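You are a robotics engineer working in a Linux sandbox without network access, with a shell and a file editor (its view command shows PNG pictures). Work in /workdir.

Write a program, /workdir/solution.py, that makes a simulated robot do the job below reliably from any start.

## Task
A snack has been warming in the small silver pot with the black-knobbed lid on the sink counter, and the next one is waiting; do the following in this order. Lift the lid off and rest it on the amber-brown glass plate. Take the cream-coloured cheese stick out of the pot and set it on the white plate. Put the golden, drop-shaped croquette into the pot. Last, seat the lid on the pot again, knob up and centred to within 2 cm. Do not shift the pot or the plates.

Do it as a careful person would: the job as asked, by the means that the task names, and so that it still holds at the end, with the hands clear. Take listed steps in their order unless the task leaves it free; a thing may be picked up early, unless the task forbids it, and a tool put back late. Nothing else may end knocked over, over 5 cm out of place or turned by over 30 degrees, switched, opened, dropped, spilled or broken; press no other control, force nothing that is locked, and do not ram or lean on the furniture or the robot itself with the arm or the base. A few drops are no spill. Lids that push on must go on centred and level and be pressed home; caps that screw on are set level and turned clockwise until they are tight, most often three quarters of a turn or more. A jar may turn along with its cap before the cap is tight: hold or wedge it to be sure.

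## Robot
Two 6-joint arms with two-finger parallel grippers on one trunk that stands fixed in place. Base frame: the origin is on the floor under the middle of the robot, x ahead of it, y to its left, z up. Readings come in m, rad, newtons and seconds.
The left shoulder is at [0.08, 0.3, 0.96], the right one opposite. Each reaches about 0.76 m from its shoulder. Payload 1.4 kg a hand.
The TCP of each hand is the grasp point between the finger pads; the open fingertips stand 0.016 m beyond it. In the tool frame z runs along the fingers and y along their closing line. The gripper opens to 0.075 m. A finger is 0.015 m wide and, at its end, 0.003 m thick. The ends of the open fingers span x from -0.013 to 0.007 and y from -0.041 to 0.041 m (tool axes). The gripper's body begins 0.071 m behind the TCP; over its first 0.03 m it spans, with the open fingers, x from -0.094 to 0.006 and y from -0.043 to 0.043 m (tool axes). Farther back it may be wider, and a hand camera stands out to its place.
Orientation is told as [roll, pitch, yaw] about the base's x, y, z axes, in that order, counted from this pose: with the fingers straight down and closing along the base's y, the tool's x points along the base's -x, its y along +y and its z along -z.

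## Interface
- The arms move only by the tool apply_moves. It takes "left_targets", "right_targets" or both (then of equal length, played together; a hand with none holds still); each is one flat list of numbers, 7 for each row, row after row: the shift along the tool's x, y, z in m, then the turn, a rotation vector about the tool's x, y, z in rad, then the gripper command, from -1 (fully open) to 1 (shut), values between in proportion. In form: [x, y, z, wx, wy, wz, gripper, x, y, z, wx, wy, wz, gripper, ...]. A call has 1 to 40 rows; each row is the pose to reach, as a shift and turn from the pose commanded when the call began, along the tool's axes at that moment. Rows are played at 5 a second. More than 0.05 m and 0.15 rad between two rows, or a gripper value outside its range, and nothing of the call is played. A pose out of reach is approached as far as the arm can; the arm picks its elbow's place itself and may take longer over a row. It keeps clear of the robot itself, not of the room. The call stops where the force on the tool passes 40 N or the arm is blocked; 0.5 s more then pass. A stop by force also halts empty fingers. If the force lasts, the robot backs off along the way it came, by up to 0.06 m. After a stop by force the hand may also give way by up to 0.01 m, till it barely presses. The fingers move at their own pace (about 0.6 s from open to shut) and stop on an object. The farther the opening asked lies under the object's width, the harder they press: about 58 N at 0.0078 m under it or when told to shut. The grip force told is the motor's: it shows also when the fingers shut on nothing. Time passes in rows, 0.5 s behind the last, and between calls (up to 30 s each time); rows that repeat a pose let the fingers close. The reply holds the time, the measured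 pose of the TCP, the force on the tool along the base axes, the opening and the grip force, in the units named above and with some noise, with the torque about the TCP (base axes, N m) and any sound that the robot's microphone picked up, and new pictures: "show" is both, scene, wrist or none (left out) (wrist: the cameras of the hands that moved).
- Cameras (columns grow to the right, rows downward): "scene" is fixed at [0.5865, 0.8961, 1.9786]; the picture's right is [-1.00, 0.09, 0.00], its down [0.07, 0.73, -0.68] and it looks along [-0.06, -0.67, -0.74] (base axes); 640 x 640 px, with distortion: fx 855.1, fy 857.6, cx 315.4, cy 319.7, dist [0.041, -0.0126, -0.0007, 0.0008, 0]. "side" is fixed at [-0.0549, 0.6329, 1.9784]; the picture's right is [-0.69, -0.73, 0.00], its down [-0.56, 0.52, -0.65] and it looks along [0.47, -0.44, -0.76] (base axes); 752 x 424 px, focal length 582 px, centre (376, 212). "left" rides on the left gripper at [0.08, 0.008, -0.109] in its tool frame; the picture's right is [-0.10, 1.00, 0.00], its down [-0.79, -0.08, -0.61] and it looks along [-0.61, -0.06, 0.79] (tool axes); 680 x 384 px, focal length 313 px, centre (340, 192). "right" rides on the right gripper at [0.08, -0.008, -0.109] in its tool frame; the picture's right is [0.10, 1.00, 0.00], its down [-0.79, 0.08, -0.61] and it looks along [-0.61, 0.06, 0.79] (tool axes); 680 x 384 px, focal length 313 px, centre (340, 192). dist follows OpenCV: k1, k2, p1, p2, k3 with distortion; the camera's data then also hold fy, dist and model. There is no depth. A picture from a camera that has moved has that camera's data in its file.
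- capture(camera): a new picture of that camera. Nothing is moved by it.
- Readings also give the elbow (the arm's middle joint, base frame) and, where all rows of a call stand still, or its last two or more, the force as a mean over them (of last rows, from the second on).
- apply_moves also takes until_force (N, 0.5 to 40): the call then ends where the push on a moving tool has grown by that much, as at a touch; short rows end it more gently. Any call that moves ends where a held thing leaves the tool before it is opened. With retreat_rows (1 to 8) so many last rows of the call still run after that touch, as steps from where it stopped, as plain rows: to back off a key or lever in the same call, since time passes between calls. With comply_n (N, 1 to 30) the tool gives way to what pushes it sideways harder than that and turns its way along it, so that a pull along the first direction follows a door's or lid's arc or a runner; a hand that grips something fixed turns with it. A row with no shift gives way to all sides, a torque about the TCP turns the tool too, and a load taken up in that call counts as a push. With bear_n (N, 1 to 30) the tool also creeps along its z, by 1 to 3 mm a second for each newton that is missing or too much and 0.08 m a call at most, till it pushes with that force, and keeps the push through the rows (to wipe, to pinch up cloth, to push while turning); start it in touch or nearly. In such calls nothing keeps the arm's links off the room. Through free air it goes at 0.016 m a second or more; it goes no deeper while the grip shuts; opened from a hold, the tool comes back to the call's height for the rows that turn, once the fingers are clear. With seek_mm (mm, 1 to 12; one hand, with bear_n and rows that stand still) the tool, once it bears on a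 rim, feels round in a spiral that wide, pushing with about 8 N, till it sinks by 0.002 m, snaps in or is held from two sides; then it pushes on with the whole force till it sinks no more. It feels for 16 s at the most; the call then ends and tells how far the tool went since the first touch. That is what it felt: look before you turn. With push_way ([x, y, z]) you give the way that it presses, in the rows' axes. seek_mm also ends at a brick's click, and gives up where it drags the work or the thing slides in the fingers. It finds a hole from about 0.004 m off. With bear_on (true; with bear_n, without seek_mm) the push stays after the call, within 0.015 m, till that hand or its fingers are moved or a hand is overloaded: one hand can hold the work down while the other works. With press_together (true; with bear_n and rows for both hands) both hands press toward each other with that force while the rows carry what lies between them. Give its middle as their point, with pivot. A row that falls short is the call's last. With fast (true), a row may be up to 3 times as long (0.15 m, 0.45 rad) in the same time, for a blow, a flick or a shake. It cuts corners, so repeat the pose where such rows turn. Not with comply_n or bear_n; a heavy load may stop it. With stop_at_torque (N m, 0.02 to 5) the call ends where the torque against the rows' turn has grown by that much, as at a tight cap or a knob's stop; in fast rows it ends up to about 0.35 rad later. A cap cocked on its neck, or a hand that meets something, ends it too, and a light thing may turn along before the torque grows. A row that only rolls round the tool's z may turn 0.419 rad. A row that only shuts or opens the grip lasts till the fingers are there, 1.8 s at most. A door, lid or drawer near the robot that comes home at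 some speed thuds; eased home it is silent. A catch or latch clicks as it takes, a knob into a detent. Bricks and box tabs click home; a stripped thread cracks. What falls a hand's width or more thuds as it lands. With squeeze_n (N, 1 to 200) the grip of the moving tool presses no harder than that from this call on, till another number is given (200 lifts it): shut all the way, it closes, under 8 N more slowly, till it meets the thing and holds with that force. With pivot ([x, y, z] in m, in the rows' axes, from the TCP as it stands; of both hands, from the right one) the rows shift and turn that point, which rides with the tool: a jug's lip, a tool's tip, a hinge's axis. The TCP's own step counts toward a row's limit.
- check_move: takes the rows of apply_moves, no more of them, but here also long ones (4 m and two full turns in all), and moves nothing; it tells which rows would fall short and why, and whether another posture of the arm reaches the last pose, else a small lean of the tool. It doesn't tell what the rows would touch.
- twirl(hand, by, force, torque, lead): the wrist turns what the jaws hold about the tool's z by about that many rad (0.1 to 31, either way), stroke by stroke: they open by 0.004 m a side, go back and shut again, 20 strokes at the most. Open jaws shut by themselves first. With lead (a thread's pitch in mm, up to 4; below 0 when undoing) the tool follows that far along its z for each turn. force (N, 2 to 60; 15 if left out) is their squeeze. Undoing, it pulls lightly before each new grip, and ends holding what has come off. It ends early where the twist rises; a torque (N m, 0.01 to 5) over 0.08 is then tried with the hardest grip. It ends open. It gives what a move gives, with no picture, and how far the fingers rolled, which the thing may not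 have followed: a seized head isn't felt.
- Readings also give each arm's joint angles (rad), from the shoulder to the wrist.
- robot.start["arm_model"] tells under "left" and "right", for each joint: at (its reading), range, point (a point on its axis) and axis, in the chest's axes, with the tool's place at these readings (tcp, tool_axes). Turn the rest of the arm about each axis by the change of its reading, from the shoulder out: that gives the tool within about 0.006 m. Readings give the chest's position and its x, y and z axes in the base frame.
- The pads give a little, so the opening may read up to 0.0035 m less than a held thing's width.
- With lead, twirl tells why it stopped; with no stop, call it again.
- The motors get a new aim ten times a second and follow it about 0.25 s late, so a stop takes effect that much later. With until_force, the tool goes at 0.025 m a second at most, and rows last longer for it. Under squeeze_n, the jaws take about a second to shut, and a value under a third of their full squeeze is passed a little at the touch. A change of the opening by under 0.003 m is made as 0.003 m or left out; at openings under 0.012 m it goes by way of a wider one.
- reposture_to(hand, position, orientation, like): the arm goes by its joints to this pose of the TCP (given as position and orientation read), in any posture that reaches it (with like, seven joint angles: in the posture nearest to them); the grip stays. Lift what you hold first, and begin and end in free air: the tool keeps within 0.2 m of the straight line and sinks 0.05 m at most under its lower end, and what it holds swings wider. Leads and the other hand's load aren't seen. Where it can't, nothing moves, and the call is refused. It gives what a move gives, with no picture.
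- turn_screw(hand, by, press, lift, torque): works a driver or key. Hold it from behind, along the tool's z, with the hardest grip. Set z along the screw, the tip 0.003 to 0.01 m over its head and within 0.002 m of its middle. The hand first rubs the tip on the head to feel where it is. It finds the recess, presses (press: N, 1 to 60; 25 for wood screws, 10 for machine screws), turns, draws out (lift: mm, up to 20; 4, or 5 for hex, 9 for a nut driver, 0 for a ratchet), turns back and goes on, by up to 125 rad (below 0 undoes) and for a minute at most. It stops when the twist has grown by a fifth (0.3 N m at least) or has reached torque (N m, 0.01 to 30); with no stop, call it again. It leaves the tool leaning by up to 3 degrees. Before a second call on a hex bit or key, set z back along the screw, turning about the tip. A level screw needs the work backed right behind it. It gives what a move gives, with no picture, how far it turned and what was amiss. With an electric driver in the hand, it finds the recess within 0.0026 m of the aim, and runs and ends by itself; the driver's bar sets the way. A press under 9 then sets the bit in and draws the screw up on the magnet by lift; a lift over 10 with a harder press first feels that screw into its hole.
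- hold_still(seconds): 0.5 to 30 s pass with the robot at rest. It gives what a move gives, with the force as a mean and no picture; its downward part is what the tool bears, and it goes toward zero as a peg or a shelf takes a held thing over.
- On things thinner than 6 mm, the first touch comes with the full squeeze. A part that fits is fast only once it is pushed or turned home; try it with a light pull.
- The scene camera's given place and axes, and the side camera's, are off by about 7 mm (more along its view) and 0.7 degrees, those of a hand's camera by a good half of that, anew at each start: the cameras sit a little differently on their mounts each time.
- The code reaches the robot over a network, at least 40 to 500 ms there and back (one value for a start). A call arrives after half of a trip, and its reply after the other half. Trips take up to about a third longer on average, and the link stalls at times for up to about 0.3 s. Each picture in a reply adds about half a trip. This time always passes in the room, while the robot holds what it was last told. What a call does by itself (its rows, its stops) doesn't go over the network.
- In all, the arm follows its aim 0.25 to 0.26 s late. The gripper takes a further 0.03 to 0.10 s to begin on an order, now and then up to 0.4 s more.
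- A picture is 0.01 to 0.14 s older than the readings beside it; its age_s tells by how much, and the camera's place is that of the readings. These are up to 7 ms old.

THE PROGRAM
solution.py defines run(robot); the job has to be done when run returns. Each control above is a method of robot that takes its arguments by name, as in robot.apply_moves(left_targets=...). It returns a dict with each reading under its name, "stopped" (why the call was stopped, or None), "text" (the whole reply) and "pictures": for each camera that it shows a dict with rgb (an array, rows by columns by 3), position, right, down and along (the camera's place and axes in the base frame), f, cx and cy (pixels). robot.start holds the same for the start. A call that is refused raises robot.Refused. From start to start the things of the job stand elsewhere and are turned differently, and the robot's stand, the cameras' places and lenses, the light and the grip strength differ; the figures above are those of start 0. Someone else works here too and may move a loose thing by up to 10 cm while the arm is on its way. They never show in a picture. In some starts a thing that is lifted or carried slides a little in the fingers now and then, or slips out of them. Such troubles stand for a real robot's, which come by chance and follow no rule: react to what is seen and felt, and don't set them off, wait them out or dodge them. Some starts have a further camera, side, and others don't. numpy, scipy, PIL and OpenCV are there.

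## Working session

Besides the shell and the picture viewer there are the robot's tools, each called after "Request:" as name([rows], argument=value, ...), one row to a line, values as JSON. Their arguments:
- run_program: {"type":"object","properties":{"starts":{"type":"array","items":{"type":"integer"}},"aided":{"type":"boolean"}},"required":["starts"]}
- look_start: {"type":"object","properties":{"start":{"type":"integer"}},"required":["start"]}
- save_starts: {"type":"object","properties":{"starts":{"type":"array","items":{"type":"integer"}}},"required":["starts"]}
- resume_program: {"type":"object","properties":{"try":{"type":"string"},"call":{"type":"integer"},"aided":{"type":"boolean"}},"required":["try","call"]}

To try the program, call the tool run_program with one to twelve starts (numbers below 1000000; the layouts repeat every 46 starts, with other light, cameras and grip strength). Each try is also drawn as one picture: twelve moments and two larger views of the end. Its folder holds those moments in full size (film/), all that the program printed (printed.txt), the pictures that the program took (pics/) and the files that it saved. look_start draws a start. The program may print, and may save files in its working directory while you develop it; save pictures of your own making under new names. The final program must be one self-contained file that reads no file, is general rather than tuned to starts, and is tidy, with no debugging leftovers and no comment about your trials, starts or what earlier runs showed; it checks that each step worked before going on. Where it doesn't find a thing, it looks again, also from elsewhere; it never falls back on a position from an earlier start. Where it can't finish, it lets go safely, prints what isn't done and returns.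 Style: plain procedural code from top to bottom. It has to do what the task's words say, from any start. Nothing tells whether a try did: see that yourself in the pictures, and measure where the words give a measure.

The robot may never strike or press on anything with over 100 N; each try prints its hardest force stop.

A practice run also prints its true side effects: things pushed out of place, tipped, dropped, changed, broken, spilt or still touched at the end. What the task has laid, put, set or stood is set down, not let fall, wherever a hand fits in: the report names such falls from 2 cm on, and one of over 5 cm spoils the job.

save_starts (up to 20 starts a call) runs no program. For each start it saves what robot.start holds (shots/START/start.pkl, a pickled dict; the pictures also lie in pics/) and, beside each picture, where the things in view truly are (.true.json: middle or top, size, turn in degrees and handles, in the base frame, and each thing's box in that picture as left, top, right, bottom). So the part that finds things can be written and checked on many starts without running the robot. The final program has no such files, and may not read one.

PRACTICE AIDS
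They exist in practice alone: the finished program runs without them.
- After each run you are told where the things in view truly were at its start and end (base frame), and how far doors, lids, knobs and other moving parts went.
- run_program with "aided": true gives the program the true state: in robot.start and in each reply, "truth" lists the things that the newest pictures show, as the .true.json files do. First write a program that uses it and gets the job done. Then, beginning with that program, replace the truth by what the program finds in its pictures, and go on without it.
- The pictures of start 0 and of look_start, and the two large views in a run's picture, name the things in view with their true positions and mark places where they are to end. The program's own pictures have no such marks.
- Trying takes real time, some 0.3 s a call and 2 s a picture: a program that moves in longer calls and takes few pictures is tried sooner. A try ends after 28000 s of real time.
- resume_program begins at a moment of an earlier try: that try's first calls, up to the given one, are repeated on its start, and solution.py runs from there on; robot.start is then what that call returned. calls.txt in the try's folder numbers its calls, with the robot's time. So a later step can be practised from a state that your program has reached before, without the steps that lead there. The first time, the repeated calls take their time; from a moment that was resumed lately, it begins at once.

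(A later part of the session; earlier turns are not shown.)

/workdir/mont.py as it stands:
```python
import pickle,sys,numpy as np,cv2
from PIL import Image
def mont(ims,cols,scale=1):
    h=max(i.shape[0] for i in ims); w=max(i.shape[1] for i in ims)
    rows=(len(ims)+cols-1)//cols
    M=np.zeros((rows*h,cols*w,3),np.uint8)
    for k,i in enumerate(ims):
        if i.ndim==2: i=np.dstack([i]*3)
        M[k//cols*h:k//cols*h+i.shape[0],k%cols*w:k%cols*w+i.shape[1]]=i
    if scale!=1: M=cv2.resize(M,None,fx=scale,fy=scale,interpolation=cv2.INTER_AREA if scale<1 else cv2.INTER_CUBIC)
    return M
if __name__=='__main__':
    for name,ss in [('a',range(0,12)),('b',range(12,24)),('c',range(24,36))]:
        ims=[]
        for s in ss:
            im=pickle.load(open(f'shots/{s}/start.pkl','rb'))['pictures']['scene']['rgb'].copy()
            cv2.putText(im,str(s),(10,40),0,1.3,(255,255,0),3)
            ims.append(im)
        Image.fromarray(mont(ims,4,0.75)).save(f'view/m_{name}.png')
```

View /workdir/view/a.png

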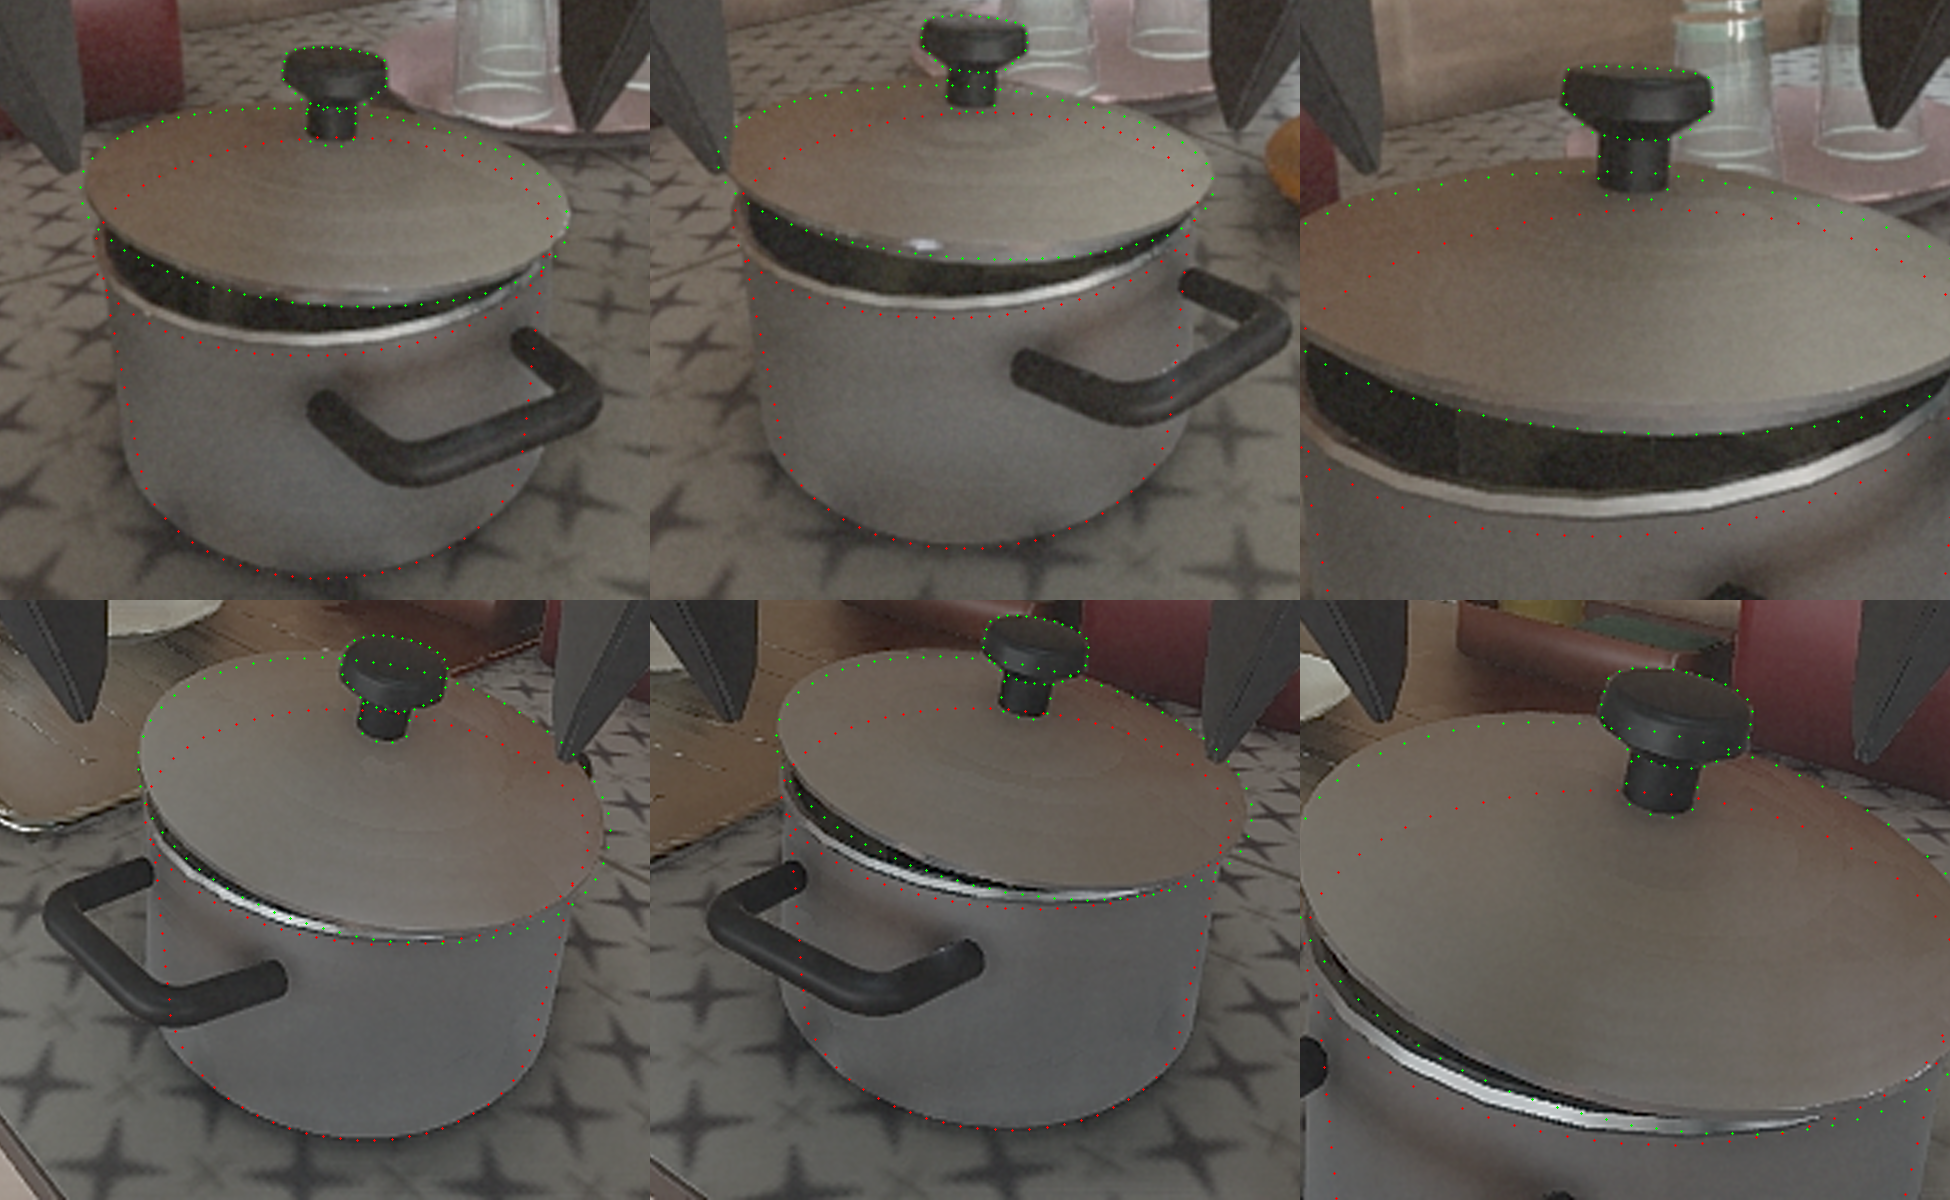

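```bash
cd /workdir && ls && cat exp_lib.py && cat exp2.py
```

```text
det1.pkl
det1.py
exp1.py
exp2.py
exp_lib.py
fingerfit.py
fingers.pkl
kin.py
mont.py
pics
runs
sfm.pkl
sfm.py
sfmshow.py
shape.py
shots
show_truth.py
showlog.py
solution.py
src
start0
view
vis.py
vproto.py
import numpy as np, pickle
from scipy.spatial.transform import Rotation as Rot
DOWN=np.diag([-1.,1,-1])
def rv(v): return Rot.from_rotvec(v).as_matrix()
def logR(R): return Rot.from_matrix(R).as_rotvec()
def tool_R(heading,pitch,roll=0):
    return rv([0,0,heading])@rv([0,-pitch,0])@DOWN@rv([0,0,roll])
L1,L2,L3,L4,OFF,BEND=0.264,0.2523,0.0738,0.1666,0.0438,0.2401
BASE={'left':np.array([0.06,0.3,0.96]),'right':np.array([0.06,-0.3,0.96])}
def stretch(side,p,R):
    W=np.array(p)-OFF*R[:,0]-L4*R[:,2]-BASE[side]
    az=np.arctan2(W[1],W[0]); A=rv([0,0,az]); W=A.T@W; z=A.T@R[:,2]
    pit=np.arctan2(z[0],-z[2])
    return np.hypot(W[0]-0.02-L3*np.sin(pit),W[2]+L3*np.cos(pit))
LO=np.array([-2.5,-1.5,0.30,-1.5,-1.5,-2.0]); HI=np.array([2.5,2.0,3.0,1.5,1.5,2.0])
def ik(side,p,R):
    W=np.array(p)-OFF*R[:,0]-L4*R[:,2]-BASE[side]
    az=np.arctan2(W[1],W[0]); A=rv([0,0,az]); W=A.T@W; Rl=A.T@R; z=Rl[:,2]
    pit=np.arctan2(z[0],-z[2]); yaw=np.arcsin(z[1])
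    u,v=W[0]-0.02-L3*np.sin(pit),W[2]+L3*np.cos(pit); d=np.hypot(u,v)
    if d>=L1+L2: return None
    e=np.arccos((d*d-L1*L1-L2*L2)/(2*L1*L2))
    a1=np.arctan2(u,v)-np.arctan2(L2*np.sin(e),L1+L2*np.cos(e)); a3=e+BEND
    x0=np.array([-np.cos(pit),0,-np.sin(pit)])
    roll=np.arctan2(np.cross(x0,Rl[:,0])@z,x0@Rl[:,0])
    return np.array([az,a1,a3,np.pi-pit-a1-a3,yaw,roll])
def ok(side,p,R):
    q=ik(side,p,R)
    return q is not None and np.all(q>LO) and np.all(q<HI)
def azim(side,p): return np.arctan2(p[1]-BASE[side][1],p[0]-BASE[side][0])
def minpitch(side,p,lim=0.505):
    for t in range(0,100):
        if stretch(side,p,tool_R(azim(side,p),np.radians(t)))<lim and ok(side,p,tool_R(azim(side,p),np.radians(t))): return np.radians(t)
    return None
def meas(r,side):
    return np.array(r[side+'_position']),Rot.from_euler('xyz',r[side+'_orientation']).as_matrix()@DOWN
LOG=[]; S={}
def things(r):
    T={}
    for t in r.get('truth',[]) or []:
        n=t['name']
        if n=='side plate': n='amber' if t['size'][0]>0.17 else 'white'
        T[{'small pot':'pot','small pot lid':'lid','curd cheese stick':'stick','chicken croquette':'croq'}.get(n,n)]=t
    return T
def init(robot):
    S['robot']=robot; S['r']=robot.start; S['cmd']={s:meas(robot.start,s) for s in BASE}; S['g']={'left':-1,'right':-1}; S['T']=things(robot.start)
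    LOG.append(('start',robot.start,dict(S['cmd'])))
def note(tag,r):
    S['r']=r; S['T'].update(things(r)); LOG.append((tag,r,dict(S['cmd'])))
def move(side,p=None,R=None,g=None,step=0.03,tag='',hold=0,**kw):
    p0,R0=S['cmd'][side]
    p=p0 if p is None else np.array(p,float); R=R0 if R is None else R
    if g is not None: S['g'][side]=g
    d=R0.T@(p-p0); w=logR(R0.T@R)
    n=max(1,int(np.ceil(max(np.linalg.norm(d)/step,np.linalg.norm(w)/0.09)))); n=min(n,40-hold)
    rows=[]
    for k in list(range(1,n+1))+[n]*hold:
        t=k/n; t=t*t*(3-2*t)
        if not ok(side,p0+R0@d*t,R0@rv(w*t)): print('UNREACHABLE',tag,k,ik(side,p0+R0@d*t,R0@rv(w*t)))
        rows+=list(d*t)+list(w*t)+[S['g'][side]]
    r=S['robot'].apply_moves(**{side+'_targets':[float(x) for x in rows]},**kw)
    S['cmd'][side]=(p,R)
    pm,Rm=meas(r,side)
    print(f"{tag:12s} t={r['time_s']:.1f} {side} cmd",np.round(p,4),'err mm',np.round(1000*(pm-p),1),'deg',np.round(np.degrees(logR(R.T@Rm)),1),'F',r[side+'_ft_force'],'gap',r[side+'_finger_gap'],r[side+'_gripper_force'],'stretch %.3f'%stretch(side,p,R),r['stopped'])
    if r['stopped']: S['cmd'][side]=(pm,Rm); print(r['text'])
    note(tag,r)
    return r
def snap(cam,tag=''):
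    r=S['robot'].capture(camera=cam); LOG.append((tag,r,dict(S['cmd']))); S['T'].update(things(r)); return r
def save(): pickle.dump(LOG,open('log.pkl','wb'))
def polar(side,az,rad,z): return np.array([BASE[side][0]+rad*np.cos(az),BASE[side][1]+rad*np.sin(az),z])
def park(side):
    p,R=S['cmd'][side]
    az=azim(side,p); rad=np.hypot(*(p-BASE[side])[:2])
    if p[2]<1.04: move(side,polar(side,az,min(rad,0.3),1.05),tool_R(az,0.3),tag='up')
    move(side,polar(side,0,0.2,1.10),tool_R(0,0.5),tag='park')
def run(robot):
    try: main(robot)
    finally: save()
def view_pose(side,k,d,al,head=0,row=10):
    az=azim(side,k)+np.radians(head); u=np.array([np.cos(az),np.sin(az),0]); Z=np.array([0,0,1.])
    for a in range(al,5,-1):
        cam=k-d*np.cos(np.radians(a))*u+d*np.sin(np.radians(a))*Z
        R=tool_R(az,np.radians(52+row-a)); p=cam-R@[0.08,0,-0.109]
        if ok(side,p,R) and stretch(side,p,R)<0.505: return p,R
def main(robot):
    init(robot); T=S['T']
    for s in BASE: park(s)
    for c in ('scene','side'):
        if c in robot.start['pictures']: snap(c,'parked')
    for side,names in [('right',['pot','amber']),('left',['pot','white','croq'])]:
        for n in names:
            k=np.array(T[n]['centre'])
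            if n=='pot': k[2]=0.995
            vs={'pot':[(0.38,45,0,10),(0.3,42,12,10),(0.3,42,-12,10),(0.3,25,0,10),(0.24,40,0,12),(0.21,35,0,16),(0.3,42,0,10)],'croq':[(0.32,50,0,10),(0.25,35,0,15),(0.2,35,0,15),(0.32,50,0,10)]}.get(n,[(0.36,45,0,10),(0.25,35,0,15),(0.2,25,0,18),(0.3,40,0,15)])
            for d,al,head,row in vs:
                pr=view_pose(side,k,d,al,head,row)
                if pr is None or (n=='pot' and pr[0][2]<1.055): continue
                move(side,*pr,tag=n,show='wrist')
        park(side)
```

```bash
cd /workdir && cat vproto.py && cat det1.py && cat vis.py && cat kin.py | head -60
```

```text
from types import SimpleNamespace as Record
import cv2, numpy as np
from scipy.spatial.transform import Rotation
UP=np.array([0,0,1.])
def unit(v): return np.asarray(v,float)/max(np.linalg.norm(v),1e-12)
def turn(v): return Rotation.from_rotvec(v).as_matrix()
def frame_on(axis):
    x=unit(np.cross([0,1,0] if abs(axis[1])<0.9 else [1,0,0],axis))
    return np.column_stack([x,np.cross(axis,x),axis])
def revolve(profile,count=48):
    a=np.linspace(0,2*np.pi,count,endpoint=False)
    return np.concatenate([np.column_stack([r*np.cos(a),r*np.sin(a),np.full(count,z)]) for r,z in np.array(profile)/1000])
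def part(profile,samples,cue=None,band=(-1e3,1e3)):
    return Record(cloud=revolve(profile),samples=samples,cue=cue,band=np.array(band)/1000)
def make_view(pic):
    log=np.log(cv2.GaussianBlur(np.asarray(pic['rgb'],np.float32),(0,0),0.7)+6)
    r,g,b=log.transpose(2,0,1); light=(r+g+b)/3
    image=np.dstack([light-np.percentile(light,70),r-g,g-b]).astype(np.float32)
    return Record(origin=np.array(pic['position'],float),axes=Rotation.from_matrix([pic['right'],pic['down'],pic['along']]).as_matrix(),
        focal=np.array([pic['f'],pic.get('fy',pic['f'])]),middle=np.array([pic['cx'],pic['cy']]),dist=pic.get('dist'),image=image,free=np.ones(light.shape,np.float32),rgb=pic['rgb'])
def project(view,P):
    c=(P-view.origin)@view.axes.T
    d=np.maximum(c[...,2],0.01); x,y=c[...,0]/d,c[...,1]/d
    if view.dist is not None:
        k1,k2,p1,p2,k3=view.dist; r=np.minimum(x*x+y*y,1); g=1+k1*r+k2*r*r+k3*r**3
        x,y=x*g+2*p1*x*y+p2*(r+2*x*x),y*g+p1*(r+2*y*y)+2*p2*x*y
    return np.stack([x,y],-1)*view.focal+view.middle-0.5
def sample(image,uv):
    return cv2.remap(image,uv.astype(np.float32),None,cv2.INTER_LINEAR,borderMode=cv2.BORDER_CONSTANT)
def outline(view,parts,centre,axis):
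    R=frame_on(axis); P,N,C=[],[],[]
    for p in parts:
        cloud=p.cloud@R.T; uv=project(view,centre+cloud)
        k=cv2.convexHull(uv.astype(np.float32),returnPoints=False)[:,0]; k=np.append(k,k[0])
        seg=np.diff(uv[k],axis=0); ln=np.linalg.norm(seg,axis=1); s=np.append(0,np.cumsum(ln))
        t=(np.arange(p.samples)+.5)/p.samples*s[-1]; i=np.searchsorted(s,t)-1
        pts=cloud[k[i]]+((t-s[i])/ln[i])[:,None]*(cloud[k[i+1]]-cloud[k[i]])
        keep=(pts@axis>p.band[0])&(pts@axis<p.band[1])
        P.append(pts[keep]); N.append((seg[i][:,::-1]*[1,-1]/ln[i][:,None])[keep]); C.append(np.tile(p.cue or (0,0,0),(keep.sum(),1)))
    return np.concatenate(P),np.concatenate(N),np.concatenate(C)
def edges(view,uv,N,C,reach):
    s=np.arange(-np.ceil(reach)-2,np.ceil(reach)+3)
    line=uv[:,None]+s[None,:,None]*N[:,None]; T=(N[:,::-1]*[1,-1])[:,None]
    rows=[sample(view.image,line+k*T) for k in (-1.5,0,1.5)]
    v=sum(rows)/3; d=(v[:,:-2]-v[:,2:])/2; along=(rows[0]-rows[2])[:,1:-1]/3
    has=C.any(1)[:,None]
    g=np.where(has,np.maximum((d*C[:,None]).sum(2),0),np.linalg.norm(d*[1,1.5,1.5],axis=2))
    a=np.where(has,np.abs((along*C[:,None]).sum(2)),np.linalg.norm(along*[1,1.5,1.5],axis=2))
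    free=sample(view.free,line)>0.99; free=free[:,:-4]&free[:,4:]
    m=g[:,1:-1]; peak=(m>=g[:,:-2])&(m>g[:,2:])&free
    q=m*m/(m*m+0.03**2)*(m*m/(m*m+2*a[:,1:-1]**2+1e-9))*peak
    k=np.argmax(q*(m/(m.max(1,keepdims=True)+1e-6))**0.3*np.exp(-(s[2:-2]/reach)**2),1); i=np.arange(len(k))
    l,c,r=g[i,k],g[i,k+1],g[i,k+2]
    off=s[2:-2][k]+np.clip(0.5*(l-r)/np.minimum(l-2*c+r,-1e-6),-.5,.5)
    return off,q[i,k],free[:,free.shape[1]//2]
def fit(view,parts,centre,axis,lean=0.1,reaches=(8,6,4,3,2,2,1.5),axis0=None):
    centre=np.array(centre,float); axis0=axis if axis0 is None else axis0
    for reach in reaches:
        P,N,C=outline(view,parts,centre,axis); uv=project(view,centre+P)
        off,q,seen=edges(view,uv,N,C,reach)
        F=frame_on(axis)
        moves=[np.broadcast_to(e,P.shape) for e in np.eye(3)]+[np.cross(e,P) for e in F.T[:2]]
        J=np.column_stack([((project(view,centre+P+1e-4*m)-uv)*N).sum(1)/1e-4 for m in moves])
        prior=np.array([1/0.02**2]*3+[4/lean**2]*2); want=np.append(np.zeros(3),F.T[:2]@np.cross(axis,axis0))
        x=np.zeros(5)
        for sc in (reach,reach/2,reach/3):
            w=q/(1+((off-J@x)/max(sc,.6))**2)**2
            H=J.T@(J*w[:,None])+np.diag(prior)
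            x=np.linalg.solve(H,J.T@(w*off)+prior*want)
        centre=centre+x[:3]; axis=turn(F[:,:2]@x[3:])@axis
    good=q*np.exp(-((off-J@x)/1.3)**2)
    return Record(centre=centre,axis=axis,score=good[seen].sum()/max(seen.sum(),.5*len(seen)),sd=np.sqrt(np.diag(np.linalg.inv(H))),good=good,seen=seen)
def draw(im,view,parts,f,z,col=(0,255,0)):
    P,N,C=outline(view,parts,f.centre,f.axis)
    for u in project(view,f.centre+P): cv2.circle(im,tuple(int(round(x)) for x in ((u+.5)*z-.5)),1,col,-1)
DARK=(-1,0,0); GOLD=(0.2,-0.3,1)
def lid_parts(rim=2.,dome=16.,neck=29.,sh=35.,top=41.,rc=16.,rs=7.5,rn=10.5):
    return [part([(74,0),(74,rim),(55,rim+(dome-rim)*.42),(35,rim+(dome-rim)*.75),(10,dome)],70),part([(rn,neck),(rc,sh),(rc-.5,top)],30,DARK),part([(rs,dome),(rs,neck)],12,DARK,(0,neck-3))]
def pot_parts(rb=66,rw=68,h=73.5,foot=0):
    return [part([(rb,foot),(rw,70)],80,None,(-1,69)),part([(70,h)],60)]
CROQ=[(12,0),(19,6),(22,15),(20.5,24),(3,56)]
COLOURS={'black':((-9,-.2,-.2),(-.45,.2,.25)),'silver':((-.9,-.2,-.15),(9,.22,.3)),'white':((-.2,-.1,-.05),(9,.22,.32)),
 'amber':((-9,.25,.22),(.3,.9,1.)),'gold':((-.8,.1,.5),(9,.5,1.1))}
def colour_share(view,name,uv):
    low,high=np.array(COLOURS[name]); v=sample(view.image,uv)
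    out=np.maximum(np.maximum(low-v,v-high),0)/[.25,.07,.07]
    free=sample(view.free,uv)
    return (np.exp(-(out**2).sum(-1))*free).sum(-1)/np.maximum(free.sum(-1),.4*uv.shape[-2])
def flow_fields(view,cues,blur):
    gx=cv2.Sobel(view.image,cv2.CV_32F,1,0)/8; gy=cv2.Sobel(view.image,cv2.CV_32F,0,1)/8
    F={}
    for cue in cues:
        if cue is None:
            w=np.float32([1,2,2]); t=cv2.GaussianBlur(np.dstack([(gx*gx-gy*gy)@w,2*(gx*gy)@w,(gx*gx+gy*gy)@w]),(0,0),.8)
            t=cv2.GaussianBlur(t/(t[...,2:]+.03**2)*view.free[...,None],(0,0),blur); F[cue]=t[...,:2]/(t[...,2:]+.35/blur)
        else:
            g=cv2.GaussianBlur(np.dstack([gx@np.float32(cue),gy@np.float32(cue)])*view.free[...,None],(0,0),blur)
            F[cue]=-g/np.sqrt((g*g).sum(2,keepdims=True)+(.1/blur)**2)
    return F
def match(view,fields,parts,outs,place):
    """place(P)->(M,n,2)"""
    edge,count,tint=0,0,1
    for p,(P,N,C) in zip(parts,outs):
        if not len(P): continue
        uv=place(P); d=N if p.cue else np.column_stack([N[:,0]**2-N[:,1]**2,2*N[:,0]*N[:,1]])
        edge=edge+(sample(fields[p.cue],uv)*d).sum((1,2)); count=count+.7*sample(view.free,uv).sum(1)+.3*len(P)
        if getattr(p,'colour',None):
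            mid=uv.mean(1,keepdims=True); k=uv[:,::3]
            tint=tint*colour_share(view,p.colour,mid+(k-mid)*np.resize([.75,.45],k.shape[1])[:,None])
    return edge/count*tint
def ray(view,uv):
    x=(np.asarray(uv,float)+.5-view.middle)/view.focal
    d=np.concatenate([x,np.ones(x.shape[:-1]+(1,))],-1)@view.axes
    return d/np.linalg.norm(d,axis=-1,keepdims=True)
def find(view,parts,near,axes=(UP,),spread=(.03,.02),lean=.1,keep=4):
    near=np.array(near,float); size=max(np.abs(p.cloud[:,:2]).max() for p in parts); dist=np.linalg.norm(near-view.origin)
    step=np.clip(size/dist*view.focal[0]/20,1.5,5); fields=flow_fields(view,{p.cue for p in parts},step)
    cell=16*step; h,w=view.free.shape
    shifts=(np.mgrid[-8:8,-8:8].reshape(2,-1).T+.5)*step
    pix=np.mgrid[0:w+cell/2:cell,-cell:h+cell/2:cell].reshape(2,-1).T
    rs=dist*1.06**np.arange(-16,17)
    A=(view.origin+rs[:,None,None]*ray(view,pix)).reshape(-1,3); rr=np.linalg.norm(A-view.origin,axis=1)
    inside=lambda X,slack:(np.hypot(*(X-near)[:,:2].T)<spread[0]+slack)&(abs(X[:,2]-near[2])<spread[1]+slack)
    cands=[]
    for a in A[inside(A,rr*cell*.7/view.focal[0])]:
        depth=(a-view.origin)@view.axes[2]; X=a+(shifts/view.focal*depth)@view.axes[:2]; okk=inside(X,.02*depth)
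        if not okk.any(): continue
        for axis in axes:
            outs=[outline(view,[p],a,axis) for p in parts]
            s=match(view,fields,parts,outs,lambda P:project(view,a+P)+shifts[okk,None]); k=np.argmax(s)
            cands.append((s[k],X[okk][k],axis))
    cands.sort(key=lambda c:-c[0]); rng=np.random.default_rng(0); res=[]; tried=[]
    for s0,c,axis0 in cands:
        if len(res)>=keep: break
        if sum(np.linalg.norm(project(view,c)-t)<4*step for t in tried)>1: continue
        tried.append(project(view,c))
        axis=axis0; B=frame_on(unit(c-view.origin)); F=frame_on(axis0)[:,:2]; c0=c
        sd=np.array([.12*size,.12*size,.06*np.linalg.norm(c-view.origin),lean,lean]); mean=np.zeros(5); cov=np.eye(5)
        for it in range(6):
            outs=[outline(view,[p],c,axis) for p in parts]
            x=rng.multivariate_normal(mean,cov,300); d=(x-mean)*sd
            s=match(view,fields,parts,outs,lambda P:project(view,(c+d[:,:3]@B.T)[:,None]+P+np.cross((d[:,3:]@F.T)[:,None],P)))
            s=s*np.exp(-.02*(x[:,3:]**2).sum(1))
            best=x[np.argsort(-s)[:20]]; mean=best[:8].mean(0); cov=np.cov(best.T)+.1*cov
            c=c0+B@(mean*sd)[:3]; axis=turn(F@(mean*sd)[3:])@axis0
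        f=fit(view,parts,c,axis,lean,(step+1.5,3,2,1.5),axis0)
        tint=1
        for p in parts:
            if getattr(p,'colour',None):
                uv=project(view,f.centre+outline(view,[p],f.centre,f.axis)[0]); mid=uv.mean(0)
                tint*=colour_share(view,p.colour,(mid+(uv-mid)*np.resize([.8,.6,.35],len(uv))[:,None])[None])[0]
        f.edge=f.score; f.tint=tint; f.score*=tint; f.coarse=s.max(); res.append(f)
    res.sort(key=lambda f:-f.score)
    return res
def col(p,c): p.colour=c; return p
TIP=np.array([(6,37.5,16.8),(6,40.2,16.8),(-5,37.5,16.3),(-13,37.5,8),(-25,37.5,-9),(-40,37.5,-35),(6,45.2,-10),(6,50,-35)])/1000
FINGERS=[Record(cloud=TIP*[1,s,1],samples=70,cue=DARK,band=(-.0115,1),colour='black') for s in (1,-1)]
def hand_solids(gap):
    g=gap*500; S=[]
    for s in (1,-1):
        S.append([(6,0,17),(6,3,17),(-6,0,17),(-26,0,-9),(6,0,-10),(6,8,-10)])
        S.append([(-26,0,-9),(6,0,-10),(6,8,-10),(6,22,-40),(6,29,-60),(-60,0,-60),(6,0,-60)])
        S[-2:]=[(np.array(k)+[0,g,0])*[1,s,1]/1000 for k in S[-2:]]
    S.append(np.array([(x,s*(g+29),z) for x in (6,-94) for s in (1,-1) for z in (-59,-100)])/1000)
    return S
def hand_view(pic,p,R,gap,mount=None):
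    v=make_view(pic); v.origin=R.T@(v.origin-p); v.axes=v.axes@R
    if mount is None: return v
    v.origin=v.origin-mount
    m=np.ones(v.free.shape,np.uint8)
    for s in hand_solids(gap): cv2.fillConvexPoly(m,cv2.convexHull(project(v,s).round().astype(np.int32)),0)
    v.free=cv2.erode(m,np.ones((5,5),np.uint8)).astype(np.float32)
    v.local=(v.origin,v.axes); v.origin=p+R@v.origin; v.axes=v.axes@R.T
    return v
from vis import load,things,gam,Image,mont,meas,pickle,glob
from vproto import *
import time
lid=lid_parts(); lid[0].colour='silver'; lid[1].colour='black'
M={'lid':(lid,1.004),'croq':([col(part(CROQ,50,GOLD),'gold')],.92),'white':([col(part([(78,0)],70),'white')],.946),'amber':([col(part([(90,0)],70),'amber')],.943)}
ims=[];D=[]
for d in sorted(glob.glob('runs/005*')):
    L=pickle.load(open(d+'/log.pkl','rb')); T=things(L[0][1])
    for c in ['left','right']:
        E=[(i,e) for i,e in enumerate(L) if c in e[1].get('pictures',{})]
        fs=[find(hand_view(e[1]['pictures'][c],*meas(e[1],c),.075),FINGERS,[0,0,0],spread=(.012,.012),lean=.002,keep=2)[0] for i,e in E[:4]]
        print(d[-2:],c,[(np.round(f.centre*1000,1).tolist(),round(float(f.score),2)) for f in fs])
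        mount=max(fs,key=lambda f:f.score).centre
        for i,e in E[1:]:
            n={'pot':'lid'}.get(e[0],e[0]); v=hand_view(e[1]['pictures'][c],*meas(e[1],c),.075,mount)
            cen=np.array(T[n]['centre'][:2]+[M[n][1]]); t=time.time()
            f=find(v,M[n][0],cen,spread=(.06,.04))[0]
            im=gam(v.rgb); im[v.free<.5,2]=120; draw(im,v,M[n][0],f,1); im=im[0:220,190:490][::-1,::-1].copy()
            cv2.putText(im,'%d %.2f %.2f %.1fs'%(len(ims),f.edge,f.tint,time.time()-t),(2,212),0,.6,(255,255,0),2); ims.append(im)
            D.append((d,i,c,n,mount,f))
pickle.dump(D,open('det1.pkl','wb'))
o=np.argsort([x[5].score for x in D])
Image.fromarray(mont([ims[k] for k in o[:30]],6)).save('view/a.png')
for n in M: print(n,np.round(np.percentile([x[5].score for x in D if x[3]==n],[0,10,50,90]),2))
from exp_lib import *
import cv2,glob
from PIL import Image
from mont import mont
def project(pic,P):
    A=np.array([pic['right'],pic['down'],pic['along']]); c=(np.atleast_2d(P)-pic['position'])@A.T
    x,y=c[...,0]/c[...,2],c[...,1]/c[...,2]
    if 'dist' in pic:
        k1,k2,p1,p2,k3=pic['dist']; r=x*x+y*y; g=1+k1*r+k2*r*r+k3*r**3
        x,y=x*g+2*p1*x*y+p2*(r+2*x*x),y*g+p1*(r+2*y*y)+2*p2*x*y
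    return np.stack([pic['f']*x+pic['cx'],pic.get('fy',pic['f'])*y+pic['cy']],-1)
def ring(c,r,n=60):
    a=np.linspace(0,2*np.pi,n,endpoint=False); return np.array(c)+r*np.stack([np.cos(a),np.sin(a),0*a],1)
def load(n): return pickle.load(open(glob.glob(f'runs/{int(n):03d}*')[0]+'/log.pkl','rb'))
def gam(im,g=0.6): return (255*(im/255.)**g).astype(np.uint8)
import numpy as np,json,os,pickle
from scipy.spatial.transform import Rotation as Rot
DOWN=np.diag([-1.,1,-1])
def rv(v): return Rot.from_rotvec(v).as_matrix()
def tool_R(heading,pitch,roll=0):
    return rv([0,0,heading])@rv([0,-pitch,0])@DOWN@rv([0,0,roll])
L1,L2,L3,L4,OFF,BEND=0.264,0.2523,0.0738,0.1666,0.0438,0.2401
def ik(side,p,R):
    s=1 if side=='left' else -1
    W=np.array(p)-OFF*R[:,0]-L4*R[:,2]-np.array([0.06,0.3*s,0.96])
    az=np.arctan2(W[1],W[0]); A=rv([0,0,az]); W=A.T@W; Rl=A.T@R
    z=Rl[:,2]; yaw=np.arcsin(z[1]); pit=np.arctan2(z[0],-z[2])
    u=W[0]-0.02-L3*np.sin(pit); v=W[2]+L3*np.cos(pit)
    d=np.hypot(u,v)
    return d,az,pit,yaw
def truth(s):
    T={}
    for c in ['scene','side']:
        f=f'shots/{s}/pics/000_{c}.true.json'
        if os.path.exists(f):
            for t in json.load(open(f))['things']:
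                n=t['name']
                if n=='side plate': n='amber' if t['size'][0]>0.17 else 'white'
                T[{'small pot':'pot','small pot lid':'lid','curd cheese stick':'stick','chicken croquette':'croq'}.get(n,n)]=t
    return T
def minpitch(side,p,lim=0.512):
    s=1 if side=='left' else -1
    az=np.arctan2(p[1]-0.3*s,p[0]-0.06)
    for t in range(0,100):
        if ik(side,p,tool_R(az,np.radians(t)))[0]<lim: return t
    return -1
if __name__=='__main__':
    print('min pitch  L/R:  knob  amber  stick  white(centre) white(-4cm) croq  potfloor')
    for s in range(36):
        T=truth(s)
        if 'stick' not in T: T['stick']={'centre':np.array(T['pot']['centre'])+[0,.02,0]}
        row=[]
        for n,z,back in [('lid',1.045,0),('amber',0.985,0),('stick',0.985,0),('white',0.99,0),('white',0.99,0.035),('croq',0.945,0),('pot',0.955,0)]:
            r=[]
            for side in ['left','right']:
                p=np.array(T[n]['centre'],float); p[2]=z
                b=np.array([0.06,0.3 if side=='left' else -0.3]); d=p[:2]-b; p[:2]-=back*d/np.linalg.norm(d)
                r.append(minpitch(side,p))
            row.append('%3d/%3d'%tuple(r))
        print('%2d'%s,'   '.join(row))
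```

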